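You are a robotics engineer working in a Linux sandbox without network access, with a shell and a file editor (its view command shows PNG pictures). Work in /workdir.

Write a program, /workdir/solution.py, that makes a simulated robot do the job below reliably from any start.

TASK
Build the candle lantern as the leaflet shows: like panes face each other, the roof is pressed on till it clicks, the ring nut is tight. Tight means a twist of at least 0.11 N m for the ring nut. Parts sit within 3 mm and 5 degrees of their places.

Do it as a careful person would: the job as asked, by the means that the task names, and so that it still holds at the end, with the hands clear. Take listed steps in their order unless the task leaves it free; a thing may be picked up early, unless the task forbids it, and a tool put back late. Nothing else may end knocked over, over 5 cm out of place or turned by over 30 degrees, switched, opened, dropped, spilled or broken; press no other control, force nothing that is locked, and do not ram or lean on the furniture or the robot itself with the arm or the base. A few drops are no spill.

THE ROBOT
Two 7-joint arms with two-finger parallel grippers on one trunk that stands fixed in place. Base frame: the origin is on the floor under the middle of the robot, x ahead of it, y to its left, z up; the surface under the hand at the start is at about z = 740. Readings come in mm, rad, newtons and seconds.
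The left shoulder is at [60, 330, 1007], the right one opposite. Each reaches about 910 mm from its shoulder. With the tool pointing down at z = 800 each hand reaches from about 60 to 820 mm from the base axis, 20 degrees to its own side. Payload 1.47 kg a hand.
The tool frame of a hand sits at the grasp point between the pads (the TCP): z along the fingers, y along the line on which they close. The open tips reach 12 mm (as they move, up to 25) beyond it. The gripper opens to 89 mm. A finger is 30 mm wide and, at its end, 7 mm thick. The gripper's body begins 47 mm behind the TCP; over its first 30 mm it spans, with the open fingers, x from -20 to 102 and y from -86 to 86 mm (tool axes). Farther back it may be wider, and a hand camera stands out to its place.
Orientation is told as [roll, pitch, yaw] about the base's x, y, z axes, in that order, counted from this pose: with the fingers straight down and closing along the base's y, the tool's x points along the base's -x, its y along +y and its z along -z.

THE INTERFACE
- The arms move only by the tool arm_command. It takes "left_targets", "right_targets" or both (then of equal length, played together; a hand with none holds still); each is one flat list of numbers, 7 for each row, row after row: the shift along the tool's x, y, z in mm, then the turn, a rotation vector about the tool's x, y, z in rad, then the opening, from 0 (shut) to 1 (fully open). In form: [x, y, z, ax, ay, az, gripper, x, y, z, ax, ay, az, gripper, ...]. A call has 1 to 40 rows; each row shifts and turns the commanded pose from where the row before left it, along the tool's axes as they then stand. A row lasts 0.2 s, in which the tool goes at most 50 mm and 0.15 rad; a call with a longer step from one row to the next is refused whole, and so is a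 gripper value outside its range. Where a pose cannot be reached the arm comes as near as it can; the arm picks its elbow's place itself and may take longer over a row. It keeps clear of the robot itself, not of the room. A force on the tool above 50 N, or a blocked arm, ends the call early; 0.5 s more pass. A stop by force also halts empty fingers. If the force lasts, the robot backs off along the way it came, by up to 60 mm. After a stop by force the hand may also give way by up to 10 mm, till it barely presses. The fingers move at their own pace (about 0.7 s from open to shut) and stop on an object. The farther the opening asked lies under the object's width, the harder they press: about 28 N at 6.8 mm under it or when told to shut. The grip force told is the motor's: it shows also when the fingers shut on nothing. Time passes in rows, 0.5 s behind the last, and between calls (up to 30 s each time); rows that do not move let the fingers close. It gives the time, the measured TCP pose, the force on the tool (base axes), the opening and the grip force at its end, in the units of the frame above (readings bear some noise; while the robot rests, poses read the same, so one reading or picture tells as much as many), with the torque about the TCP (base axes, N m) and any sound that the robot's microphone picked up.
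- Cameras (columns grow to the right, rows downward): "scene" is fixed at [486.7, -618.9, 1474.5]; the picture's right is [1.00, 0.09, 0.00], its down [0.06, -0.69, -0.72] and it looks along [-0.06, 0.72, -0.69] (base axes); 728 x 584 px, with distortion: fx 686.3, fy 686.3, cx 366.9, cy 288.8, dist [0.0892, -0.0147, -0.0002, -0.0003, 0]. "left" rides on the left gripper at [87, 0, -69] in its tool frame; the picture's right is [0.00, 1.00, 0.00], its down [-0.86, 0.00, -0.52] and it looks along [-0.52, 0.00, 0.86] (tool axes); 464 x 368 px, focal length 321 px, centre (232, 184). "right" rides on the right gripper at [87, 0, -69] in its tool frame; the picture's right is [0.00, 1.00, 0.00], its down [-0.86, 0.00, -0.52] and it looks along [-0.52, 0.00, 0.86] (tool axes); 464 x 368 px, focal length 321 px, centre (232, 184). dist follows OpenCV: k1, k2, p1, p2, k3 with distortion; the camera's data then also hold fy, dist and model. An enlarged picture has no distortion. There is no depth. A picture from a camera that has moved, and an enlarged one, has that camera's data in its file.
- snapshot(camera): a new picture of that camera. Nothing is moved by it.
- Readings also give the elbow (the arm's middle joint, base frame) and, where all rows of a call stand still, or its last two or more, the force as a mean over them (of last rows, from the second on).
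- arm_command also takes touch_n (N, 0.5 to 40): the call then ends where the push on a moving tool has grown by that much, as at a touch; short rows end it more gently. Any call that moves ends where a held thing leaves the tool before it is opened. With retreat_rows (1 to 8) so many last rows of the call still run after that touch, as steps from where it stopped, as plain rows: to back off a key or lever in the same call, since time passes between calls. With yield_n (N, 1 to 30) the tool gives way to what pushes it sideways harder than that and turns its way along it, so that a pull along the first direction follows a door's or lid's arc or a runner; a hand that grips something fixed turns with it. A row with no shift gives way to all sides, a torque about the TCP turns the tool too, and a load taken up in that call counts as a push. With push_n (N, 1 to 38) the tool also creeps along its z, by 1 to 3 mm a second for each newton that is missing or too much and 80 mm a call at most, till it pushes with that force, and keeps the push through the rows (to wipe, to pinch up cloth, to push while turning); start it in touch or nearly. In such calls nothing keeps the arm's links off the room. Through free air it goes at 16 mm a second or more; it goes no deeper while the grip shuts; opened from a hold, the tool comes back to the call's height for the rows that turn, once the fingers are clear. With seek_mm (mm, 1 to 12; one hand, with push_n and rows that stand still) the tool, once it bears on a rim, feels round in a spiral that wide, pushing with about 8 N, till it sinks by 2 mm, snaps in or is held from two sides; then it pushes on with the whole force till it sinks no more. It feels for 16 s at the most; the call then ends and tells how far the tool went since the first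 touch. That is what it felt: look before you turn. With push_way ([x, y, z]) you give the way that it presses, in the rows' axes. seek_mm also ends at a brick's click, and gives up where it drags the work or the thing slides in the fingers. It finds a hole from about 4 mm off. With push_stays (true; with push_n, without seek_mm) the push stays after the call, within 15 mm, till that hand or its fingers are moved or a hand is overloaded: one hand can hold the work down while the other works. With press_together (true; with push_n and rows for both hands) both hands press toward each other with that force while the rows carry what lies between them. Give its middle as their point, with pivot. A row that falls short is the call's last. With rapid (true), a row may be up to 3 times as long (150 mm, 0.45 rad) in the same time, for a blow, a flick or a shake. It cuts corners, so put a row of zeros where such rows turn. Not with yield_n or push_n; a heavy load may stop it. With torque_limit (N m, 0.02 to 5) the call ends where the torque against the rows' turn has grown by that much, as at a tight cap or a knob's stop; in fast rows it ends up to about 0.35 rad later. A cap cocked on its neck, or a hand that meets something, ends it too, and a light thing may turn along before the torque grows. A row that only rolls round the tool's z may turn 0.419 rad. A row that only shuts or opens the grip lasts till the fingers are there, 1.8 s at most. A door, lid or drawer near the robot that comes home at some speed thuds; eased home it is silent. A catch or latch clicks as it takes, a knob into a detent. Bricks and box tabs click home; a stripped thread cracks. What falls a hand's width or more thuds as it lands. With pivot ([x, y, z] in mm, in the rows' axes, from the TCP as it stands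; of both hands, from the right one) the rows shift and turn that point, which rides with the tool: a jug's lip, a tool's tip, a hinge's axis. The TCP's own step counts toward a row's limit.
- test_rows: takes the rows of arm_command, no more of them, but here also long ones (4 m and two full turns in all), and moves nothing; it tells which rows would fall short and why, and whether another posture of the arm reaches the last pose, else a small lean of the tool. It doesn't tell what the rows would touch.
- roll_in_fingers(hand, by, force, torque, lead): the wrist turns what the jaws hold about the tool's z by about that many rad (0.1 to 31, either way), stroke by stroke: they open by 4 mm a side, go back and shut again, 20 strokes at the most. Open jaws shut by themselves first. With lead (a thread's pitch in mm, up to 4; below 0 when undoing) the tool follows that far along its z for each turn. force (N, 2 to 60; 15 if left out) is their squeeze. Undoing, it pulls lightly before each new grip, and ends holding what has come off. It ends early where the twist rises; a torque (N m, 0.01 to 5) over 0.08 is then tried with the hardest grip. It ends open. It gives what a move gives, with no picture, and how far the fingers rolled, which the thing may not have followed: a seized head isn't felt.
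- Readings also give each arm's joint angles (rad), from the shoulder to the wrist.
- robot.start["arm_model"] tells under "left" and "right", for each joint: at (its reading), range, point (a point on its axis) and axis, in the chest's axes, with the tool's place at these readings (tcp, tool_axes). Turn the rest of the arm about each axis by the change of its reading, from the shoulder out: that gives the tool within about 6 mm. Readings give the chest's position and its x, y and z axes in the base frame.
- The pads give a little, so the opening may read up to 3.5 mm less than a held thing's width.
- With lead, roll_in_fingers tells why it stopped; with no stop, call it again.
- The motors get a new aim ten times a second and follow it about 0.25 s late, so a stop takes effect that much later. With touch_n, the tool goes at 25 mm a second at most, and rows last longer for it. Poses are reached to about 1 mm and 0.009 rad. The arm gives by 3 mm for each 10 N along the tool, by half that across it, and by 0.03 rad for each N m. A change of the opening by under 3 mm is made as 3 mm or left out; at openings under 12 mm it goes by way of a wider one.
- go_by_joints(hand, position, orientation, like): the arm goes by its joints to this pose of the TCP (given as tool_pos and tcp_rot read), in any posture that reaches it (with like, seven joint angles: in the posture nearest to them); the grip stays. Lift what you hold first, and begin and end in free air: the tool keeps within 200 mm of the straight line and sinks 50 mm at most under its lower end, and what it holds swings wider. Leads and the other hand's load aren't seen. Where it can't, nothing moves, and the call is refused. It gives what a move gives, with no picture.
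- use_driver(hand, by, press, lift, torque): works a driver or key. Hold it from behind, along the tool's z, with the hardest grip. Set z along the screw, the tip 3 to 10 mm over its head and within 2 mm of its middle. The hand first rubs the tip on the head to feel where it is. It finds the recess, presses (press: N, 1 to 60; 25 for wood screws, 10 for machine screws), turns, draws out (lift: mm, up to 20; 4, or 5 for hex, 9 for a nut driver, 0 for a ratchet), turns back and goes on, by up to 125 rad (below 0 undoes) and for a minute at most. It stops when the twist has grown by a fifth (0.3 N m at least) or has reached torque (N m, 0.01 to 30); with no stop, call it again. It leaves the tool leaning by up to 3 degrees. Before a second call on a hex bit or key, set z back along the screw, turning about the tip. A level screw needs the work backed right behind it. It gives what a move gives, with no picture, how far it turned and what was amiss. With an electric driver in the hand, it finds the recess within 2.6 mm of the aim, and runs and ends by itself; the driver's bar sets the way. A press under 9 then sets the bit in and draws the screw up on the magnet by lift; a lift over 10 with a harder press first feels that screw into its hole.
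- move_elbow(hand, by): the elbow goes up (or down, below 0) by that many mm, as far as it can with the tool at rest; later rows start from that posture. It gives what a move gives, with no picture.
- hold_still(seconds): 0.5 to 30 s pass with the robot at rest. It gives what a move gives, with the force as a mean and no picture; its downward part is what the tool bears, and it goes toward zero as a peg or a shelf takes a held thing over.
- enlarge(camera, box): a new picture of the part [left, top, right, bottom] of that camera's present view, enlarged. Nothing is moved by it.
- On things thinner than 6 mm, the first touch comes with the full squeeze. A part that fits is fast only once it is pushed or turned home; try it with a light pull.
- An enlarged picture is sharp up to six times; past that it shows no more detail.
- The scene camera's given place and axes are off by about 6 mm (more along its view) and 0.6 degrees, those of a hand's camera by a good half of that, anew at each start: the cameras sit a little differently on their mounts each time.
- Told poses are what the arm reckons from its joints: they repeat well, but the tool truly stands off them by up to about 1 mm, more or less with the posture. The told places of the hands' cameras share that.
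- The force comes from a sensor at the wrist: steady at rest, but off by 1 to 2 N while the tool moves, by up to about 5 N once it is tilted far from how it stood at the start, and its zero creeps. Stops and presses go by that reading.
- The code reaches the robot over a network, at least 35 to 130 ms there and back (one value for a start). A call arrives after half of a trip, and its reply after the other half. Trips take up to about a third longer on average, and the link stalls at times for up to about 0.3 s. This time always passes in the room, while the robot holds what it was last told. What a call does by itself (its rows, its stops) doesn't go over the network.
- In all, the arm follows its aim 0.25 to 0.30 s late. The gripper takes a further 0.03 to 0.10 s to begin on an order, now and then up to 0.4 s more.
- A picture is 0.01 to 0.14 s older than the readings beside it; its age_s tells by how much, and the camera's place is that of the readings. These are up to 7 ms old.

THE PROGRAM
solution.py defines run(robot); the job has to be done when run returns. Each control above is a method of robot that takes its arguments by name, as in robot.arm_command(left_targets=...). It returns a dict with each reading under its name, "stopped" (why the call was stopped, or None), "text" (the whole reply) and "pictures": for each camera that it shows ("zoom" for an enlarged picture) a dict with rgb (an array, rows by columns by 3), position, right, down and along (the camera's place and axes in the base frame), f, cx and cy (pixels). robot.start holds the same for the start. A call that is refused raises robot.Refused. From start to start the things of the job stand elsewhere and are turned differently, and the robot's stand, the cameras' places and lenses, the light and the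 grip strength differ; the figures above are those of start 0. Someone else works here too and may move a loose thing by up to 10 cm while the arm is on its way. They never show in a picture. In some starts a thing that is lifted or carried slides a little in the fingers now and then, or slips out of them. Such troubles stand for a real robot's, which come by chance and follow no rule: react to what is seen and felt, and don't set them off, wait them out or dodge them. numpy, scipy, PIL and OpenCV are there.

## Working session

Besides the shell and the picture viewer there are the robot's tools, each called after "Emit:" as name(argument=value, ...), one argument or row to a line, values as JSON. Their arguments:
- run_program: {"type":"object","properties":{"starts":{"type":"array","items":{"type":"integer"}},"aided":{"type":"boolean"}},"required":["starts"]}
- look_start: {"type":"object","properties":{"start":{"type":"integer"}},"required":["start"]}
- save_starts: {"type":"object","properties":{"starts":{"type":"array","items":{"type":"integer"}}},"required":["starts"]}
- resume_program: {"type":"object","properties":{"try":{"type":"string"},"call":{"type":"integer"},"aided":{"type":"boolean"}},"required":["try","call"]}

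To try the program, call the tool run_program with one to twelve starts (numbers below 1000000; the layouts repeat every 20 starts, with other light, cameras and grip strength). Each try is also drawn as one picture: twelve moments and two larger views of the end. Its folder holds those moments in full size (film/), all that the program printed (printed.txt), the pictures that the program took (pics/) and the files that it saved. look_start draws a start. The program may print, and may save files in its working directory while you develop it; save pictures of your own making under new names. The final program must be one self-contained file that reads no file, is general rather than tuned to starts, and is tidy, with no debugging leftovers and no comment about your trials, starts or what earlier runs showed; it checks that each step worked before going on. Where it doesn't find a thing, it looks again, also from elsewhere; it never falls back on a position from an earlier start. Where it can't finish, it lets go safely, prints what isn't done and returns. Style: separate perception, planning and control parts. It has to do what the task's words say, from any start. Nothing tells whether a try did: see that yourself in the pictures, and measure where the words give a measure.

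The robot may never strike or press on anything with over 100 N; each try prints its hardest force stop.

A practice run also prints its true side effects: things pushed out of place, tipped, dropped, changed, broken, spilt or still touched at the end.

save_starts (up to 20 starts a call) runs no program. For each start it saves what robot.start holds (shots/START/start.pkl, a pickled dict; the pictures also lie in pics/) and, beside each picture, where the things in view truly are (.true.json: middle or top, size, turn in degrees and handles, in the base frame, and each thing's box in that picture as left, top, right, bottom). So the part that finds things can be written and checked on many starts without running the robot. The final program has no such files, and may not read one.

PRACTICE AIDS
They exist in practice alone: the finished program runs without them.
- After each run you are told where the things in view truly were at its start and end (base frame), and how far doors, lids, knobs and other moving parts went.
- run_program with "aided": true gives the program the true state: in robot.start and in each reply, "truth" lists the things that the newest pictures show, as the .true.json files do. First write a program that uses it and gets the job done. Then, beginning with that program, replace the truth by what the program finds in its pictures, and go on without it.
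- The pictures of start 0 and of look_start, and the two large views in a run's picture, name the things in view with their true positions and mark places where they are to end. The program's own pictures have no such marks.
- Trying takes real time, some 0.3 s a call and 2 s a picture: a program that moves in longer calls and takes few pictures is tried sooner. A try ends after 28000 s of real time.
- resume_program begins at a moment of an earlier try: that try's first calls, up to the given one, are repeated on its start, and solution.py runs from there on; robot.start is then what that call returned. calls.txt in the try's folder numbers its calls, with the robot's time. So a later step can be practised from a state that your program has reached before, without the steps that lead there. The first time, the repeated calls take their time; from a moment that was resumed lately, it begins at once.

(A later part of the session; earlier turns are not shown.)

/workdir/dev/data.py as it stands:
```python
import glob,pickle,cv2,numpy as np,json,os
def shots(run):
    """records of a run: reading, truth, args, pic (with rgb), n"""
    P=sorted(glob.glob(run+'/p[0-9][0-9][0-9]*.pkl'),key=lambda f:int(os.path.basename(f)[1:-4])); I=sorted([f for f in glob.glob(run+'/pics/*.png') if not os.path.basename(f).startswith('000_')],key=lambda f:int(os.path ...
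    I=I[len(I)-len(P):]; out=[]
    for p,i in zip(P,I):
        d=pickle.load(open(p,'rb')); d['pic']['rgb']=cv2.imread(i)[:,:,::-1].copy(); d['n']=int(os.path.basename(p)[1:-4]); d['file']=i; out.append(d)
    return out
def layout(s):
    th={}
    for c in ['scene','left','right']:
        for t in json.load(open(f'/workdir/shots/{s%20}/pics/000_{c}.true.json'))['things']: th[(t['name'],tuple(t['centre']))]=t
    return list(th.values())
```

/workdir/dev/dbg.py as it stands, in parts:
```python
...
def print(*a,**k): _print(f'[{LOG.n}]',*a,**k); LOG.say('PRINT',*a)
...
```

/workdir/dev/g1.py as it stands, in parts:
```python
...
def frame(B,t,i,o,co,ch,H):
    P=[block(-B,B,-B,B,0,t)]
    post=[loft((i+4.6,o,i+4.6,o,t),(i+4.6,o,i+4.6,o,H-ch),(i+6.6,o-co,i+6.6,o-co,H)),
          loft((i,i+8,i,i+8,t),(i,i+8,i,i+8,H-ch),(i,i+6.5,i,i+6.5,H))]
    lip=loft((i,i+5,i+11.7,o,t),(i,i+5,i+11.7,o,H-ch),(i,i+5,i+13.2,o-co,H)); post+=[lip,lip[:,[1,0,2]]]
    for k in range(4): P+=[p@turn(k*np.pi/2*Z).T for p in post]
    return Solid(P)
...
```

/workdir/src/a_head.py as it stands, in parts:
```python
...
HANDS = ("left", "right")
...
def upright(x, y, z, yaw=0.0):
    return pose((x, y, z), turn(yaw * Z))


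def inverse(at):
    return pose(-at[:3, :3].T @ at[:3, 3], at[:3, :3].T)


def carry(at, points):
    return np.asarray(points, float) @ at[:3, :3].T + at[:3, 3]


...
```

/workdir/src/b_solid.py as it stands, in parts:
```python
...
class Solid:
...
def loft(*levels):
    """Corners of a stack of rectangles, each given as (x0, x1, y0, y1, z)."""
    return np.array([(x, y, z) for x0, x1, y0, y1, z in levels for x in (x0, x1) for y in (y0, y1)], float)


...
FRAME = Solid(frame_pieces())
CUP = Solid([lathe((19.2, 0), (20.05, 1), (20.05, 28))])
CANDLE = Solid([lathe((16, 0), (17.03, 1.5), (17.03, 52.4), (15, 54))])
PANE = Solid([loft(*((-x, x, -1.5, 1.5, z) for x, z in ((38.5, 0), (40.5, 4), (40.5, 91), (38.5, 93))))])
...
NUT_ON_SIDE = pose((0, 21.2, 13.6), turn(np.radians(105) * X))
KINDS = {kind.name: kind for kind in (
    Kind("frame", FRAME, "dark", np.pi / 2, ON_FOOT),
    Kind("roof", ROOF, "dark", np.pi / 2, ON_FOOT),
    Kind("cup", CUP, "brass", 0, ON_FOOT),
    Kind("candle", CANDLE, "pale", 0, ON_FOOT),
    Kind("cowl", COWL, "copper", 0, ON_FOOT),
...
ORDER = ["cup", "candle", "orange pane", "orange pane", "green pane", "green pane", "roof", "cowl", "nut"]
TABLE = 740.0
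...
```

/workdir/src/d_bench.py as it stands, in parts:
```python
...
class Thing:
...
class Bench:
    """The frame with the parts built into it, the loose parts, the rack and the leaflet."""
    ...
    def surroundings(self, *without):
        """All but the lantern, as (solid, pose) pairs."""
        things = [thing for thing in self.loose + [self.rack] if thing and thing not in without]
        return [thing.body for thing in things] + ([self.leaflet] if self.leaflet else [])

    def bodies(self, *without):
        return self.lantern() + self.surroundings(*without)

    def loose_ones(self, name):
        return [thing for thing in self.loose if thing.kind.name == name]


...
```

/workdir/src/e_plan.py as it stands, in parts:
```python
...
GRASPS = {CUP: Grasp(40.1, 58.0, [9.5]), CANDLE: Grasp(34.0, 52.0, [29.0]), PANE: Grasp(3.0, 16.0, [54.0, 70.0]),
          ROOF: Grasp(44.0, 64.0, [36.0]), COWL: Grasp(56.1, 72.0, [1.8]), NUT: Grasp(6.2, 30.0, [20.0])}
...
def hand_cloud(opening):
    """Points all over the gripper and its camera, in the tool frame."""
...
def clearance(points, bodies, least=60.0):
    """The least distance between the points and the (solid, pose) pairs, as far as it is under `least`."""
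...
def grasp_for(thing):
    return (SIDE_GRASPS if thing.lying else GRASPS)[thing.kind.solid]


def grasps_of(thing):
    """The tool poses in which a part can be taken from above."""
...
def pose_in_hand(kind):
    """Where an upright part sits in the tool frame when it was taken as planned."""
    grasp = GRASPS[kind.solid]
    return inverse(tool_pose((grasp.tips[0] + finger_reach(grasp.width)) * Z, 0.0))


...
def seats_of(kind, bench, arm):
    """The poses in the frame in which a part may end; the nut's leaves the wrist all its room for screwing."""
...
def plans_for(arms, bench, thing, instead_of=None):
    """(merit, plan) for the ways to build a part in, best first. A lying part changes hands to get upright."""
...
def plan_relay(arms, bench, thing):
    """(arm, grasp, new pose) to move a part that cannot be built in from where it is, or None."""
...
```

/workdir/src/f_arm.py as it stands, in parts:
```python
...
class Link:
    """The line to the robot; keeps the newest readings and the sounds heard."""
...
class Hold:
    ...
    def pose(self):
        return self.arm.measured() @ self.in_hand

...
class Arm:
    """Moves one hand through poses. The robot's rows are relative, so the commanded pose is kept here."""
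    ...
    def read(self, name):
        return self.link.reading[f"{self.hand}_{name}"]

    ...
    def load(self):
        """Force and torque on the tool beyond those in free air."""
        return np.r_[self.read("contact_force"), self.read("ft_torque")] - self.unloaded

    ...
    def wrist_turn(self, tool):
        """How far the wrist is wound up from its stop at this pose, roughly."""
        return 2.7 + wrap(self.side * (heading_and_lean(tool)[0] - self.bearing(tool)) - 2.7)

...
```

```bash
cd /workdir && cat > dev/p1.py <<'E'
# offline: plans for all layouts from the true places
import json,pickle,time,types
exec(''.join(open(f'/workdir/src/{f}.py').read() for f in ('a_head','b_solid','c_vision','d_bench','e_plan','f_arm','g_job')))
exec(open('/workdir/dev/data.py').read())
def bench_of(s):
    b=Bench(); L=layout(s); seen=set()
    extra={}
    for t in L:
        n=t['name']; c=np.array(t['centre']); y=np.radians(t['yaw']); k=next((k for k in KINDS if k.split()[0] in n),None)
        if 'leaflet' in n: b.leaflet=(Solid([loft((-215,215,0,193,0),(-215,215,131,137,266))]),upright(*(c[:2]-68*np.array([np.cos(y+np.pi/2),np.sin(y+np.pi/2)])),TABLE,y))
        elif k=='frame': b.frame=Thing(KINDS[k],upright(c[0],c[1],TABLE,y))
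        elif k=='nut': b.loose.append(Thing(KINDS[k],upright(c[0],c[1],TABLE,y)@NUT_ON_SIDE))
        elif k: b.loose.append(Thing(KINDS[k],upright(c[0],c[1],TABLE+(6 if 'pane' in k else 0),y)))
    P=[t.middle for t in b.loose if t.kind.solid is PANE]; m=np.mean(P,0); b.rack=Thing(KINDS['rack'],upright(m[0],m[1],TABLE))
    b.table=np.vstack([carry(t.pose,t.kind.solid.points)[:,:2] for t in b.loose+[b.frame,b.rack]])
    return b
def arms_of(s):
    r=types.SimpleNamespace(start=pickle.load(open(f'/workdir/shots/{s}/start.pkl','rb'))); l=Link(r); return [Arm(l,h) for h in HANDS]
if __name__=='__main__':
  for k in ('cup','candle','orange pane','roof'):
    kind=KINDS[k]; b=Bench(); seat=seats_of(kind,b,None)[0]; tool=seat@inverse(pose_in_hand(kind)); pts=carry(tool,hand_cloud(GRASPS[kind.solid].width+15))
    others=[(Solid([p]),np.eye(4)) for p in FRAME.pieces]+([(CUP,pose(6.5*Z))] if k!='cup' else [])+([(CANDLE,pose(9*Z))] if k not in('cup','candle') else [])+([(PANE,upright(x,y,11.8,a)) for x,y,a in((46,0,np.pi/2),(-46,0,np.pi/2),(0,-46,0))] if 'pane' in k else [])
    print(k,'room in frame',round(clearance(pts,others),1))
  for s in range(20):
    b=bench_of(s); arms=arms_of(s); out=[]
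    for name in ORDER:
        th=b.loose_ones(name)
        if not th: out.append('?'); b.built.append((KINDS[name],np.eye(4))); continue
        P=sorted((e for t in th for e in plans_for(arms,b,t)),key=lambda e:-e[0])
        if not P: out.append('RELAY' if plan_relay(arms,b,th[0]) else 'NONE'); b.loose.remove(th[0]); b.built.append((KINDS[name],seats_of(KINDS[name],b,arms[0])[0])); continue
        p=P[0][1]; g=grasps_of(p.thing)[p.grasp]; pl=b.frame.pose@p.seat@inverse(pose_in_hand(p.thing.kind))
        out.append(f"{p.picker.hand[0]}{p.picker.wrist_turn(g):.0f}>{p.builder.wrist_turn(pl):.0f}:{clearance(carry(g,hand_cloud(grasp_for(p.thing).opening)),b.bodies(p.thing)):.0f}/{clearance(carry(pl,hand_cloud(GRASPS[p.thing.kind.solid].opening)),b.surroundings(p.thing)):.0f}"+('^' if 'pane' in name and p.grasp>1 else ''))
        b.loose.remove(p.thing); b.built.append((p.thing.kind,p.seat))
    print(s,*out)
E
python3 dev/p1.py
```

```text
cup room in frame 6.3
candle room in frame 6.4
orange pane room in frame 12.9
roof room in frame 30.4
0 l1>1:12/43 l1>1:37/52 l0>1:8/30 l3>1:36/60 l0>3:8/60 l0>3:16/52 l2>1:49/60 r1>2:28/60 r1>5:60/60
1 l0>1:14/57 r1>2:25/60 l0>1:8/60 r1>3:8/60 r1>2:8/60 r1>2:36/60 r2>2:48/60 r1>2:42/60 r1>5:32/60
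2 l4>2:24/51 l1>2:60/59 l3>2:8/60 l3>2:8/60 l0>3:8/60 l0>0:36/60 r1>1:60/60 l0>2:23/60 r5>5:27/60
3 l3>2:13/54 r1>1:56/43 l0>2:8/60 l0>2:8/60 l0>0:8/18 r1>1:6/60 r2>1:37/60 r1>2:55/60 r0>5:60/60
4 r1>1:33/28 l1>2:59/43 l0>2:8/41 l3>2:36/60 l0>0:8/60 l0>3:14/41^ r1>1:60/60 r1>1:60/60 l2>1:0/60
5 l1>1:42/40 l3>1:30/45 l3>0:8/38 l3>1:8/60 l0>2:8/60 l0>2:29/60 r1>1:42/60 r1>1:26/60 r1>5:49/60
6 l1>1:13/39 l5>1:18/44 l0>2:8/60 l0>2:8/60 l1>1:8/41 l0>1:36/60 r2>1:53/60 r1>1:60/60 l6>1:60/60
7 l1>2:29/35 l1>2:55/40 l3>2:8/41 l3>2:8/60 l3>0:8/60 l0>3:4/41^ l1>2:59/60 l1>2:17/60 r4>5:60/60
8 l0>0:24/43 l1>0:23/60 l3>2:8/60 l3>2:8/60 l0>0:8/48 l3>1:36/60 r1>1:40/60 l1>2:49/60 r0>5:33/60
9 l5>2:11/38 l0>2:20/41 l3>2:8/44 l3>2:8/42 l3>1:8/60 l0>0:3/41^ l1>0:60/60 l1>2:46/60 r2>5:60/60
10 r1>1:37/48 r3>1:22/53 l0>1:8/52 l0>1:8/60 r1>2:8/60 r1>2:36/60 r2>1:60/60 r5>2:21/60 r3>5:60/60
11 l1>1:17/27 l5>1:13/30 l0>1:8/60 l0>1:8/14 l0>2:8/60 l1>2:15/58^ r2>1:60/60 r1>2:31/60 l4>1:60/60
12 l3>2:24/35 l1>2:55/39 l3>2:8/41 l3>2:8/45 l3>0:8/60 l0>0:3/41^ RELAY l1>2:44/60 r1>5:60/60
13 l1>1:60/30 l1>1:60/33 l0>2:8/60 l0>2:8/59 l0>1:8/60 l0>1:15/41^ r2>0:60/60 r1>2:22/60 r5>5:60/60
14 l1>1:25/54 l2>1:25/60 l3>1:8/55 l3>1:8/59 l0>2:8/60 l0>2:36/60 r1>1:60/60 l1>1:21/60 l4>1:0/60
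15 l1>2:45/45 l0>2:7/51 l3>2:8/51 l3>2:8/60 l0>0:8/57 l0>0:9/41^ l2>2:53/60 l1>2:60/60 l2>1:60/60
16 r1>0:54/24 l1>1:9/26 l0>3:8/60 l0>2:8/50 l1>1:8/41 l0>1:36/60 r1>2:51/60 r1>2:32/60 l2>1:60/60
17 l0>1:22/31 l1>1:36/38 l3>1:8/60 l3>1:8/17 l0>3:8/60 l0>3:15/41^ r1>2:60/60 r1>2:60/60 l2>1:0/60
18 l1>1:38/60 l0>1:27/60 l0>1:8/60 l3>1:36/60 l0>3:8/60 l0>2:36/60 r0>1:60/60 l2>1:23/60 r1>5:7/60
19 l1>1:27/55 r1>0:60/60 l0>1:8/60 r1>0:8/60 r1>2:8/36 r1>2:36/60 r2>0:60/60 r2>2:27/60 l1>1:0/60
```

```bash
cd /workdir && wc -l src/*.py dev/dbg.py && cat src/a_head.py src/b_solid.py
```

```text
   80 src/a_head.py
  120 src/b_solid.py
  386 src/c_vision.py
  230 src/d_bench.py
  209 src/e_plan.py
  261 src/f_arm.py
  333 src/g_job.py
   95 dev/dbg.py
 1714 total
"""Builds the candle lantern of the leaflet: cup, candle, panes, roof, cowl and ring nut.

Units are mm, rad and N. A pose is a 4 x 4 matrix in the base frame unless it says otherwise.
"""
import itertools
from collections import namedtuple
from functools import cache, cached_property

import cv2
import numpy as np
from scipy.spatial import ConvexHull
from scipy.spatial.transform import Rotation

# ======================================================================================
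# Geometry
# ======================================================================================

X, Y, Z = np.eye(3)
HANDS = ("left", "right")
TOOL_DOWN = np.diag([-1.0, 1.0, -1.0])


def turn(vector):
    return Rotation.from_rotvec(np.asarray(vector, float)).as_matrix()


def turn_vector(matrix):
    return Rotation.from_matrix(matrix[:3, :3]).as_rotvec()


def pose(position=(0, 0, 0), axes=np.eye(3)):
    result = np.eye(4)
    result[:3, :3], result[:3, 3] = axes, position
    return result


def upright(x, y, z, yaw=0.0):
    return pose((x, y, z), turn(yaw * Z))


def inverse(at):
    return pose(-at[:3, :3].T @ at[:3, 3], at[:3, :3].T)


def carry(at, points):
    return np.asarray(points, float) @ at[:3, :3].T + at[:3, 3]


def shifted(at, by):
    return pose(at[:3, 3] + by, at[:3, :3])


def yaw_of(at):
    return np.arctan2(at[1, 0], at[0, 0])


def tilt_of(at):
    return np.arccos(np.clip(at[2, 2], -1, 1))


def wrap(angle, period=2 * np.pi):
    return (angle + period / 2) % period - period / 2


def apart(a, b):
    """Distance and angle between two poses."""
    return np.linalg.norm(a[:3, 3] - b[:3, 3]), np.linalg.norm(turn_vector(a[:3, :3].T @ b[:3, :3]))


def tool_pose(position, heading, lean=(0, 0, 0)):
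    """A hand leant from straight down and turned about the vertical; at heading 0 its camera is on the robot's side."""
    return pose(position, turn(heading * Z) @ turn(lean) @ TOOL_DOWN)


def heading_and_lean(tool):
    _, _, z, w = Rotation.from_matrix(tool[:3, :3] @ TOOL_DOWN).as_quat()
    heading = wrap(2 * np.arctan2(z, w))
    return heading, turn_vector(turn(-heading * Z) @ tool[:3, :3] @ TOOL_DOWN)


# ======================================================================================
# Shapes: every part is a union of convex pieces, with its foot at z = 0
# ======================================================================================

class Solid:
    def __init__(self, pieces):
        self.pieces = [np.asarray(piece, float) for piece in pieces]
        self.points = np.vstack(self.pieces)
        ends = np.cumsum([len(piece) for piece in self.pieces])
        self.spans = list(zip(np.r_[0, ends[:-1]], ends))
        self.middle = (self.points.min(0) + self.points.max(0)) / 2

    @cached_property
    def faces(self):
        return np.unique(ConvexHull(self.points).equations.round(4), axis=0)

    def distance(self, points):
        """Lower bound of each point's distance from the solid's hull; negative inside."""
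        return (points @ self.faces[:, :3].T + self.faces[:, 3]).max(1)


def loft(*levels):
    """Corners of a stack of rectangles, each given as (x0, x1, y0, y1, z)."""
    return np.array([(x, y, z) for x0, x1, y0, y1, z in levels for x in (x0, x1) for y in (y0, y1)], float)


def block(x0, x1, y0, y1, z0, z1):
    return loft((x0, x1, y0, y1, z0), (x0, x1, y0, y1, z1))


def lathe(*levels, sides=40):
    """Corners of a round body, given as (radius, z) levels."""
    angles = np.arange(sides) * 2 * np.pi / sides
    return np.array([(r * np.cos(a), r * np.sin(a), z) for r, z in levels for a in angles])


def hoop(radius, thickness, height, segments=20):
    """Convex segments of a ring that stands in the x-z plane."""
    section = lathe((thickness / 2, 0), sides=10) + radius * X
    cuts = [section @ turn(a * Y).T + height * Z for a in np.linspace(0, 2 * np.pi, segments + 1)]
    return [np.vstack(pair) for pair in zip(cuts, cuts[1:])]


def square(half, z):
    return -half, half, -half, half, z


def frame_pieces():
    lip = loft((36.2, 41.2, 47.9, 52.2, 12), (36.2, 41.2, 47.9, 52.2, 104.6), (36.2, 41.2, 49.4, 51, 108))
    post = [loft((41, 52.2, 41, 52.2, 12), (41, 52.2, 41, 52.2, 104.6), (42.8, 51, 42.8, 51, 108)),
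            loft((36.2, 44.2, 36.2, 44.2, 12), (36.2, 44.2, 36.2, 44.2, 104.6), (36.2, 42.7, 36.2, 42.7, 108)),
            lip, lip[:, [1, 0, 2]]]
    return [loft(square(55, 0), square(55, 11.8))] + [
        piece @ turn(k * np.pi / 2 * Z).T for k in range(4) for piece in post]


FRAME = Solid(frame_pieces())
CUP = Solid([lathe((19.2, 0), (20.05, 1), (20.05, 28))])
CANDLE = Solid([lathe((16, 0), (17.03, 1.5), (17.03, 52.4), (15, 54))])
PANE = Solid([loft(*((-x, x, -1.5, 1.5, z) for x, z in ((38.5, 0), (40.5, 4), (40.5, 91), (38.5, 93))))])
ROOF = Solid([loft(square(55.6, 0), square(55.6, 10.3), square(25, 34.3)), lathe((22, 34.3), (22, 56))])
STUD = Solid([lathe((3, 56), (3, 76), sides=8)])
COWL = Solid([lathe((28.05, 0), (28.05, 9), (5, 12))])
NUT = Solid([lathe((11.02, 0), (11.02, 10.8), (6.7, 13.6))] + hoop(13.05, 6.2, 27.5))
RACK = Solid([block(-52.5, 52.5, -100, 100, 0, 24)])
RACK_SLOTS = (-78, -26, 26, 78)
RACK_FLOOR = 6.0

Kind = namedtuple("Kind", "name solid colour symmetry rest")
ON_FOOT = np.eye(4)
NUT_ON_SIDE = pose((0, 21.2, 13.6), turn(np.radians(105) * X))
KINDS = {kind.name: kind for kind in (
    Kind("frame", FRAME, "dark", np.pi / 2, ON_FOOT),
    Kind("roof", ROOF, "dark", np.pi / 2, ON_FOOT),
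    Kind("cup", CUP, "brass", 0, ON_FOOT),
    Kind("candle", CANDLE, "pale", 0, ON_FOOT),
    Kind("cowl", COWL, "copper", 0, ON_FOOT),
    Kind("nut", NUT, "brass", 2 * np.pi, NUT_ON_SIDE),
    Kind("rack", RACK, "rack", np.pi, ON_FOOT),
    Kind("orange pane", PANE, "orange", np.pi, ON_FOOT),
    Kind("green pane", PANE, "green", np.pi, ON_FOOT))}

ORDER = ["cup", "candle", "orange pane", "orange pane", "green pane", "green pane", "roof", "cowl", "nut"]

TABLE = 740.0
FULL_OPENING = 88.9


def finger_advance(width):
    """How much farther the finger tips reach at this opening than when fully open."""
    return np.sqrt(55.0 ** 2 - (width / 2 - 9) ** 2) - 42.04


def finger_reach(width):
    return 12.0 + finger_advance(width)


def both_fingers(pieces, width):
    pieces = [piece + (0, width / 2, finger_advance(width)) for piece in pieces]
    return pieces + [piece * (1, -1, 1) for piece in pieces]


def finger_plate(half_width, y0, y1, tip, corner):
    outline = [(side * (half_width - corner + corner * np.cos(a)), tip - corner + corner * np.sin(a))
               for side in (1, -1) for a in np.linspace(0, np.pi / 2, 5)]
    return np.array([(x, y, z) for x, z in outline + [(half_width, -25), (-half_width, -25)] for y in (y0, y1)])


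def finger_tips(width):
    """The pads and their plates in the tool frame, exact enough to calibrate a camera on."""
    return Solid(both_fingers([finger_plate(14.76, 0.08, 2.5, 10.72, 2.87),
                               finger_plate(16.02, 2.08, 7.03, 11.97, 3.94)], width))


def finger_roots(width):
    """Bounds of the fingers' backs and links in the tool frame."""
    return Solid(both_fingers([block(-17, 17, 5, 14, -27, -4), block(-20, 20, -2, 23, -42, -24),
                               block(-20, 20, 8, 40, -56, -36)], width))
```

```bash
cd /workdir && cat src/e_plan.py src/f_arm.py
```

```text
# ======================================================================================
# Planning: grasps, seats, clearance and routes
# ======================================================================================

# Width between the pads, opening on approach, heights of the finger tips above the part's lowest point (the deepest
# grasp first), and for a lying part the point on its axis over which the hand stands.
Grasp = namedtuple("Grasp", "width opening tips along", defaults=[0.0])
GRASPS = {CUP: Grasp(40.1, 58.0, [9.5]), CANDLE: Grasp(34.0, 52.0, [29.0]), PANE: Grasp(3.0, 16.0, [54.0, 70.0]),
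          ROOF: Grasp(44.0, 64.0, [36.0]), COWL: Grasp(56.1, 72.0, [1.8]), NUT: Grasp(6.2, 30.0, [20.0])}
SIDE_GRASPS = {NUT: Grasp(22.0, 38.0, [2.0], -4.0)}

# Heights of a part's foot in the frame: when it is home, and where it may first meet something on its way in.
Seat = namedtuple("Seat", "home mouth")
SEATS = {CUP: Seat(6.5, 11.8), CANDLE: Seat(9.0, 34.5), PANE: Seat(11.8, 108.0),
         ROOF: Seat(100.0, 108.0), COWL: Seat(156.0, 176.0), NUT: Seat(168.0, 176.0)}
PANE_OFFSET = 46.05
QUARTERS = np.arange(4) * np.pi / 2
CARRY_HEIGHT = 122.0
LOOKING = pose(-80 * Z)
LIFTED = pose(-(CARRY_HEIGHT + 8) * Z)

Plan = namedtuple("Plan", "thing picker grasp builder seat")


def hover_height(kind):
    """Height of a carried part's foot when it arrives over the frame."""
    return max(SEATS[kind.solid].mouth, 108.0) + 25.0


def stand_off(kind):
    """The step from over the seat to where the hand looks at it: for the stud, the camera goes straight above."""
    return pose((-55 if kind.solid in (COWL, NUT) else 0, 0, 0))


def coming_in(kind):
    """The steps from the hand's last pose in the frame to those it has to reach coming and going."""
    above = pose(-max(hover_height(kind) - SEATS[kind.solid].home, 65.0 if kind.solid is ROOF else 48.0) * Z)
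    return [above, above @ stand_off(kind)]


def cloud(points, spacing=9.0):
    """Points all over the box that holds the given ones."""
    low, high = points.min(0), points.max(0)
    grid = np.array(list(itertools.product(*(np.linspace(a, b, 2 + int((b - a) / spacing)) for a, b in zip(low, high)))))
    return grid[np.any((grid == low) | (grid == high), axis=1)]


@cache
def hand_cloud(opening):
    """Points all over the gripper and its camera, in the tool frame."""
    fingers = finger_tips(opening).pieces + finger_roots(opening).pieces
    body = [cloud(block(68, 103, -16, 16, -95, -46)), cloud(block(20, 72, -16, 16, -100, -60), 14),
            cloud(block(-20, 20, -opening / 2 - 42, opening / 2 + 42, -77, -47), 14),
            cloud(block(-38, 38, -55, 55, -170, -77), 14), cloud(block(-55, 55, -55, 55, -280, -170), 28)]
    return np.vstack(body + [cloud(piece) for piece in fingers])


def clearance(points, bodies, least=60.0):
    """The least distance between the points and the (solid, pose) pairs, as far as it is under `least`."""
    for solid, at in bodies:
        local = carry(inverse(at), points)
        near = np.all((local > solid.points.min(0) - least) & (local < solid.points.max(0) + least), axis=1)
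        if near.any():
            least = max(min(least, solid.distance(local[near]).min()), 0.0)
    return least


def grasp_for(thing):
    return (SIDE_GRASPS if thing.lying else GRASPS)[thing.kind.solid]


def grasps_of(thing):
    """The tool poses in which a part can be taken from above."""
    grasp, axis = grasp_for(thing), thing.pose[:3, 2]
    lowest = carry(thing.pose, thing.kind.solid.points)[:, 2].min()
    x, y, _ = thing.pose[:3, 3] + grasp.along * axis
    headings = ([np.arctan2(-axis[1], -axis[0])] if thing.lying else
                yaw_of(thing.pose) + np.arange(0, 2 * np.pi, thing.kind.symmetry or np.pi / 12))
    return [tool_pose((x, y, lowest + tips + finger_reach(grasp.width)), heading) for tips in grasp.tips for heading in headings]


def pose_in_hand(kind):
    """Where an upright part sits in the tool frame when it was taken as planned."""
    grasp = GRASPS[kind.solid]
    return inverse(tool_pose((grasp.tips[0] + finger_reach(grasp.width)) * Z, 0.0))


def between_pads(kind, in_hand):
    """A part's pose in the tool frame once the pads have closed on it, centred and, if upright, counted from the usual yaw."""
    axes = in_hand[:3, :3]
    if axes[2, 2] < -0.7:
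        yaw = yaw_of(inverse(pose_in_hand(kind)) @ in_hand)
        axes = pose_in_hand(kind)[:3, :3] @ turn((wrap(yaw, np.pi / 2) if kind.solid is ROOF else 0.0) * Z)
    return pose(in_hand[:3, 3] * (1, 0, 1), axes)


def seats_of(kind, bench, arm):
    """The poses in the frame in which a part may end; the nut's leaves the wrist all its room for screwing."""
    home = SEATS[kind.solid].home
    if kind.solid is NUT:
        heading = arm.bearing(bench.frame.pose) + arm.side * 3.1 + 2.0
        return [upright(0, 0, home, heading - yaw_of(bench.frame.pose))]
    if kind.solid is not PANE:
        return [upright(0, 0, home, yaw) for yaw in QUARTERS]
    sides = [turn(yaw * Z) @ Y * PANE_OFFSET for yaw in QUARTERS]
    panes = [(other, seat[:2, 3]) for other, seat in bench.built if other.solid is PANE]

    def free(side):
        """Like panes face each other, unlike ones are neighbours."""
        gaps = [(other is kind, np.linalg.norm(side[:2] - place)) for other, place in panes]
        return all(gap > 80 if alike else 40 < gap < 80 for alike, gap in gaps)

    return [upright(side[0], side[1], home, yaw + flip) for side, yaw in zip(sides, QUARTERS) if free(side)
            for flip in (0, np.pi)]


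def merit(arm, tool, steps, opening, bodies):
    """Room round the hand counts most, then an easy posture. The poses those steps away have to be in reach too."""
    stretch, wound = max(arm.stretch(tool @ step) for step in steps), arm.wrist_turn(tool)
    if stretch > arm.REACH or not 0.15 < wound < 5.6:
        return -np.inf
    room = clearance(carry(tool, hand_cloud(opening)), bodies)
    return min(room, 8) * 4 + min(room, 22) - 1.5 * abs(wound - 1.2) - stretch / 60 - max(stretch - 660, 0) / 6


def ranked(arm, tools, steps, opening, bodies):
    """(merit, index) of the best tool poses that may be in reach; a deeper grasp counts for more."""
    deepest = min(tool[2, 3] for tool in tools)
    merits = [(merit(arm, tool, steps, opening, bodies) - (tool[2, 3] - deepest), index) for index, tool in enumerate(tools)]
    return sorted((entry for entry in merits if np.isfinite(entry[0])), reverse=True)[:3]


def plans_for(arms, bench, thing, instead_of=None):
    """(merit, plan) for the ways to build a part in, best first. A lying part changes hands to get upright."""
    kind, plans = thing.kind, []
    for picker, other in (arms, arms[::-1]):
        builder = other if thing.lying else picker
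        seats = seats_of(kind, bench, builder)
        places = [bench.frame.pose @ seat @ inverse(pose_in_hand(kind)) for seat in seats]
        picks = ranked(picker, grasps_of(thing), [LIFTED], grasp_for(thing).opening, bench.bodies(thing, instead_of))
        places = ranked(builder, places, coming_in(kind), GRASPS[kind.solid].opening, bench.surroundings(thing, instead_of))
        plans += [(first + second, Plan(thing, picker, pick, builder, seats[place]))
                  for (first, pick), (second, place) in itertools.product(picks, places)]
    return sorted(plans, key=lambda entry: -entry[0])


def free_spot(arms, bench, thing):
    """The middle of a bare patch of table, well within both arms' reach, that has room for a part and a hand."""
    hull = ConvexHull(bench.table).equations
    radius = np.linalg.norm(np.ptp(carry(thing.pose, thing.kind.solid.points)[:, :2], axis=0)) / 2
    spots = [np.array((x, y, TABLE + 10)) for x in range(240, 660, 20) for y in range(-300, 301, 20)
             if (hull @ (x, y, 1)).max() < -radius]

    def worth(spot):
        room = clearance(spot[None], bench.bodies(thing)) - radius
        return min(room, 15) * 10 + min(room, 50) - max(arm.stretch(pose(spot)) for arm in arms) / 5

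    return max(spots, key=worth, default=thing.middle)


def plan_relay(arms, bench, thing):
    """(arm, grasp, new pose) to move a part that cannot be built in from where it is, or None."""
    spot, options = free_spot(arms, bench, thing), []
    for yaw in np.arange(8) * np.pi / 4:
        move = upright(spot[0], spot[1], 0, yaw) @ pose(-thing.middle * (1, 1, 0))
        onward = plans_for(arms, bench, Thing(thing.kind, move @ thing.pose), instead_of=thing)
        for arm in arms if onward else []:
            tools, opening = grasps_of(thing), grasp_for(thing).opening
            for first, pick in ranked(arm, tools, [LIFTED], opening, bench.bodies(thing)):
                second = merit(arm, move @ tools[pick], [LIFTED], opening, bench.bodies(thing))
                options.append((first + second + onward[0][0], (arm, pick, move @ thing.pose)))
    return max((entry for entry in options if np.isfinite(entry[0])), key=lambda entry: entry[0], default=(0, None))[1]


def resting_place(arms, bench, hold):
    """Where to put a held part away: back where it was found, or upright on a free spot."""
    if hold.origin is not None:
        return hold.origin
    x, y, _ = free_spot(arms, bench, Thing(hold.kind, np.eye(4)))
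    return upright(x, y, TABLE)


def meeting_pose(giver):
    """Where a hand holds out a lying part, its top pointing up and toward the other hand."""
    return tool_pose((400, 0, 990), giver.side * np.pi / 2, (0, 0.916, 0))


def taking_over(kind, at):
    """The tool pose that takes a held-out part upright, with the camera on the robot's side."""
    return min((at @ upright(0, 0, 0, flip) @ inverse(pose_in_hand(kind)) for flip in (0, np.pi)), key=lambda tool: tool[0, 0])


def route(arm, goal, opening, bodies):
    """Waypoints up, across and down to the goal; the way across clears any loose thing, and the given bodies."""
    start = arm.aim
    cargo = [carry(arm.hold.in_hand, cloud(arm.hold.kind.solid.points))] if arm.hold else []
    points = np.vstack([hand_cloud(opening)] + cargo)
    level = shifted(goal, (start[2, 3] - goal[2, 3]) * Z)
    swept = np.vstack([carry(at, points) for at in arm.arc(level) + arm.trace([level], 40.0, 0.4)]) - start[2, 3] * Z

    def room(height):
        return clearance(swept + height * Z, bodies, 25.0)

    lowest = max(TABLE + CARRY_HEIGHT - swept[:, 2].min(), min(start[2, 3], goal[2, 3]))
    heights = np.arange(lowest, max(lowest, 1100) + 1, 5.0)
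    height = next((height for height in heights if room(height) > 20), None) or max(heights, key=room)
    return [shifted(at, max(height - at[2, 3], 0) * Z) for at in (start, goal)] + [goal]


# ======================================================================================
# Control: the arms
# ======================================================================================

class Setback(Exception):
    """A step did not work out; the message says what was seen or felt."""


class Link:
    """The line to the robot; keeps the newest readings and the sounds heard."""

    def __init__(self, robot):
        self.robot = robot
        self.reading = robot.start
        self.sounds = []

    def call(self, control, **arguments):
        try:
            reply = getattr(self.robot, control)(**arguments)
        except self.robot.Refused as refusal:
            raise Setback(f"the robot refused {control}: {refusal}") from refusal
        if "left_tool_pos" in reply:
            self.reading = reply
        self.sounds += [reply["heard"]] if reply.get("heard") else []
        return reply


class Hold:
    """A part in a hand: its pose in the tool frame, and the pose in which this hand found it on the table."""

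    def __init__(self, arm, kind, grasp, in_hand, origin):
        self.arm, self.kind, self.grasp, self.origin = arm, kind, grasp, origin
        self.in_hand = between_pads(kind, in_hand)

    @property
    def pose(self):
        return self.arm.measured() @ self.in_hand

    @property
    def firm(self):
        """Whether the fingers stand as wide as the part is."""
        return max(self.grasp.width - 4, self.grasp.width / 2) < self.arm.width < self.grasp.width + 2

    def tool_for(self, at):
        return at @ inverse(self.in_hand)

    def measure(self):
        fit = measure_in_hand(self.arm.eye, self.kind, self.in_hand)
        if fit.quality > 0.4:
            self.in_hand = fit.pose


class Arm:
    """Moves one hand through poses. The robot's rows are relative, so the commanded pose is kept here."""
    REACH = 728.0
    WRIST = np.array([0.0, 0.0, -300.0])
    STIFFNESS = np.array([4.0, 4.0, 2.2])

    def __init__(self, link, hand):
        self.link, self.hand = link, hand
        self.side = 1 if hand == "left" else -1
        self.shoulder = np.add(link.reading["chest position"], link.reading["arm_model"][hand]["point"][0])
        self.aim = self.measured()
        self.heading = heading_and_lean(self.aim)[0]
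        self.opening = FULL_OPENING
        self.hold = None
        self.eye = Eye(link, self)
        self.tare()

    # ---- readings

    def read(self, name):
        return self.link.reading[f"{self.hand}_{name}"]

    def measured(self):
        return pose(self.read("tool_pos"), Rotation.from_euler("xyz", self.read("tcp_rot")).as_matrix() @ TOOL_DOWN)

    @property
    def width(self):
        return self.read("grip_width")

    def tare(self):
        self.unloaded = np.r_[self.read("contact_force"), self.read("ft_torque")]

    def load(self):
        """Force and torque on the tool beyond those in free air."""
        return np.r_[self.read("contact_force"), self.read("ft_torque")] - self.unloaded

    # ---- what the arm can do

    def bearing(self, at):
        offset = at[:3, 3] - self.shoulder
        return np.arctan2(offset[1], offset[0])

    def stretch(self, tool):
        """Distance from the shoulder to the wrist."""
        return np.linalg.norm(carry(tool, self.WRIST) - self.shoulder)

    def wrist_turn(self, tool):
        """How far the wrist is wound up from its stop at this pose, roughly."""
        return 2.7 + wrap(self.side * (heading_and_lean(tool)[0] - self.bearing(tool)) - 2.7)

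    def arc(self, goal):
        """About where a move by the joints leads: the wrist goes round the shoulder, and the hand swings on it."""
        def polar(tool, heading):
            x, y, z = carry(tool, self.WRIST) - self.shoulder
            return np.hypot(x, y), np.arctan2(y, x), z, heading, *heading_and_lean(tool)[1]

        ends = polar(self.aim, self.heading), polar(goal, self.bearing(goal) + self.side * self.wrist_turn(goal))
        return [tool_pose(self.shoulder + turn(bearing * Z) @ (radius, 0, z), heading, lean) @ pose(-self.WRIST)
                for radius, bearing, z, heading, *lean in np.linspace(*ends, 24)]

    def trace(self, goals, step, swing):
        """Poses along straight moves through the goals, turning the way round that spares the wrist its stop."""
        poses, heading = [self.aim], self.heading
        for goal in goals:
            start, lean = poses[-1][:3, 3], heading_and_lean(poses[-1])[1]
            way, leaning = goal[:3, 3] - start, heading_and_lean(goal)[1] - lean
            turning = self.bearing(goal) + self.side * self.wrist_turn(goal) - heading
            if abs(wrap(turning)) < 0.3 and np.linalg.norm(way[:2]) < 100:
                turning = wrap(turning)
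            count = int(np.ceil(max(np.linalg.norm(way) / step, (abs(turning) + np.linalg.norm(leaning)) / swing, 1e-3)))
            poses += [tool_pose(start + share * way, heading + share * turning, lean + share * leaning)
                      for share in np.arange(1, count + 1) / count]
            heading += turning
        return poses[1:]

    def rows(self, poses):
        """Rows through the poses, rounded as the robot rounds them, and the poses that these lead to."""
        targets, reached = [], [self.aim]
        for goal in poses:
            change = inverse(reached[-1]) @ goal
            shift, swing = change[:3, 3].round(1), turn_vector(change).round(4)
            targets += [*shift.tolist(), *swing.tolist(), min(1.0, self.opening / FULL_OPENING)]
            reached.append(reached[-1] @ pose(shift, turn(swing)))
        return {f"{self.hand}_targets": targets}, reached[1:]

    def can_reach(self, goal):
        targets, _ = self.rows(self.trace([goal], 250.0, 0.8))
        text = self.link.call("test_rows", **targets)["text"]
        return "fall short" not in text or "another posture of the arm reaches" in text

    # ---- moving

    def retarget(self, aim):
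        self.aim = aim
        self.heading += wrap(heading_and_lean(aim)[0] - self.heading)

    def play(self, poses, **options):
        """Goes through poses, one a row. Returns why that ended early, or None."""
        for first in range(0, len(poses), 40):
            targets, rows = self.rows(poses[first:first + 40])
            reply = self.link.call("arm_command", **targets, **options)
            reason = reply["stopped"] or ("the arm fell short" if "short by" in reply["text"] else None)
            if reason:
                here = self.measured()
                rows = rows[:1 + int(np.argmin([sum(np.multiply(apart(row, here), (1, 50))) for row in rows]))] + [here]
            for row in rows:
                self.retarget(row)
            if reason:
                return self.heed(reason)
        return None

    @staticmethod
    def heed(reason):
        if "left the tool" in reason:
            raise Setback("the part slipped out of the fingers")
        return reason

    def arrive(self, reason):
        """Ends a move through free air, for which any reason to stop is a setback."""
        if reason:
            raise Setback(f"the {self.hand} hand was stopped on its way ({self.heed(reason)})")
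        self.tare()
        distance, angle = apart(self.aim, self.measured())
        if distance > 1.5 or angle > 0.015:
            self.retarget(self.measured())

    def move(self, *goals, step=45.0, swing=0.14, opening=None):
        """Moves through free air."""
        if opening is not None:
            self.opening = opening
        self.arrive(self.play(self.trace(goals, step, swing) + [goals[-1]]))

    def pinpoint(self, goal, point, tolerance):
        """Brings a point of the tool over its place in the goal.

        The arm steps by whole millimetres from where it stands, so it comes in anew till it happens to end close.
        """
        self.move(goal, step=20.0)
        for attempt in range(5):
            error = carry(self.measured(), point) - carry(goal, point)
            if np.linalg.norm(error[:2]) < tolerance + 0.06 * attempt:
                break
            self.retarget(shifted(self.aim, 0.5 * error))
            self.move(shifted(goal, turn(2.4 * attempt * Z) @ (4.5, 0, 3.5)), goal)

    def feel(self, goal, force, step):
        """Moves toward a pose till the push has grown by `force`. Tells whether something was met."""
        start, way = self.aim, goal[:3, 3] - self.aim[:3, 3]
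        reason = self.play(self.trace([goal], step, 0.05), touch_n=force)
        if reason and "row's line" in reason:
            self.retarget(shifted(start, way * (way @ (self.aim - start)[:3, 3]) / (way @ way + 1e-9)))
        return reason is not None

    def press(self, force, until=lambda: False):
        """Bears down, a little more at a time, till the push is `force` or `until` holds."""
        for _ in range(25):
            missing = force - self.load()[2]
            if missing < 0.5 or until():
                break
            deeper = shifted(self.aim, -np.clip(missing / self.STIFFNESS[2], 1.0, 3.0) * Z)
            self.play(self.trace([deeper], 1.5, 0.05) + [deeper])

    def relax(self, force=2.5):
        """Gives way till the hand bears on nothing with more than that force."""
        for _ in range(5):
            if np.linalg.norm(self.load()[:3]) < force:
                break
            easier = shifted(self.aim, self.load()[:3] / self.STIFFNESS)
            self.play(self.trace([easier], 5.0, 0.05) + [easier])
        self.retarget(self.measured())

    def held_down(self):
        """Pulls up lightly, and tells whether that is resisted."""
        start = self.measured()[2, 3]
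        for _ in range(10):
            if self.load()[2] < -2.2 or self.measured()[2, 3] > start + 3.5:
                break
            self.play([shifted(self.aim, 1.5 * Z)] * 2)
        return self.load()[2] < -2.2

    def seek(self, force):
        """Feels round in a spiral for the hole or peg that the held part has missed."""
        self.play([self.aim] * 5, push_n=force, seek_mm=5.0)
        self.retarget(self.measured())
        self.relax()

    def spin(self, angle, axis, swing, pitch=0.0, **options):
        """Turns clockwise about the vertical through `axis`, sinking by `pitch` mm a turn. Tells whether it was stopped."""
        angles = np.linspace(0, angle, 1 + int(np.ceil(abs(angle) / swing)))[1:]
        poses = [upright(axis[0], axis[1], -pitch * a / (2 * np.pi), -a) @ pose((-axis[0], -axis[1], 0)) @ self.aim for a in angles]
        return self.play(poses + poses[-1:], **options) is not None

    def grip(self, opening):
        self.opening = opening
        self.play([self.aim] * 2)

    def swing(self, goal):
        """Goes to a pose by the joints, into a posture with the elbow up. Long straight moves would let it drift outward."""
        orientation = Rotation.from_matrix(goal[:3, :3] @ TOOL_DOWN).as_euler("xyz")
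        facing = self.bearing(goal @ pose(self.WRIST))
        like = [-self.side * facing, 0.0, 0.0, 2.0, 0.0, 1.2, self.wrist_turn(goal) - np.pi]
        try:
            reply = self.link.call("go_by_joints", hand=self.hand, position=goal[:3, 3].tolist(),
                                   orientation=orientation.tolist(), like=[float(angle) for angle in like])
        except Setback:
            return self.move(goal, step=30.0)
        self.heading = self.bearing(self.measured()) + self.side * (self.read("joint angles")[6] + np.pi)
        self.retarget(self.measured() if reply["stopped"] else goal)
        self.arrive(reply["stopped"])
```

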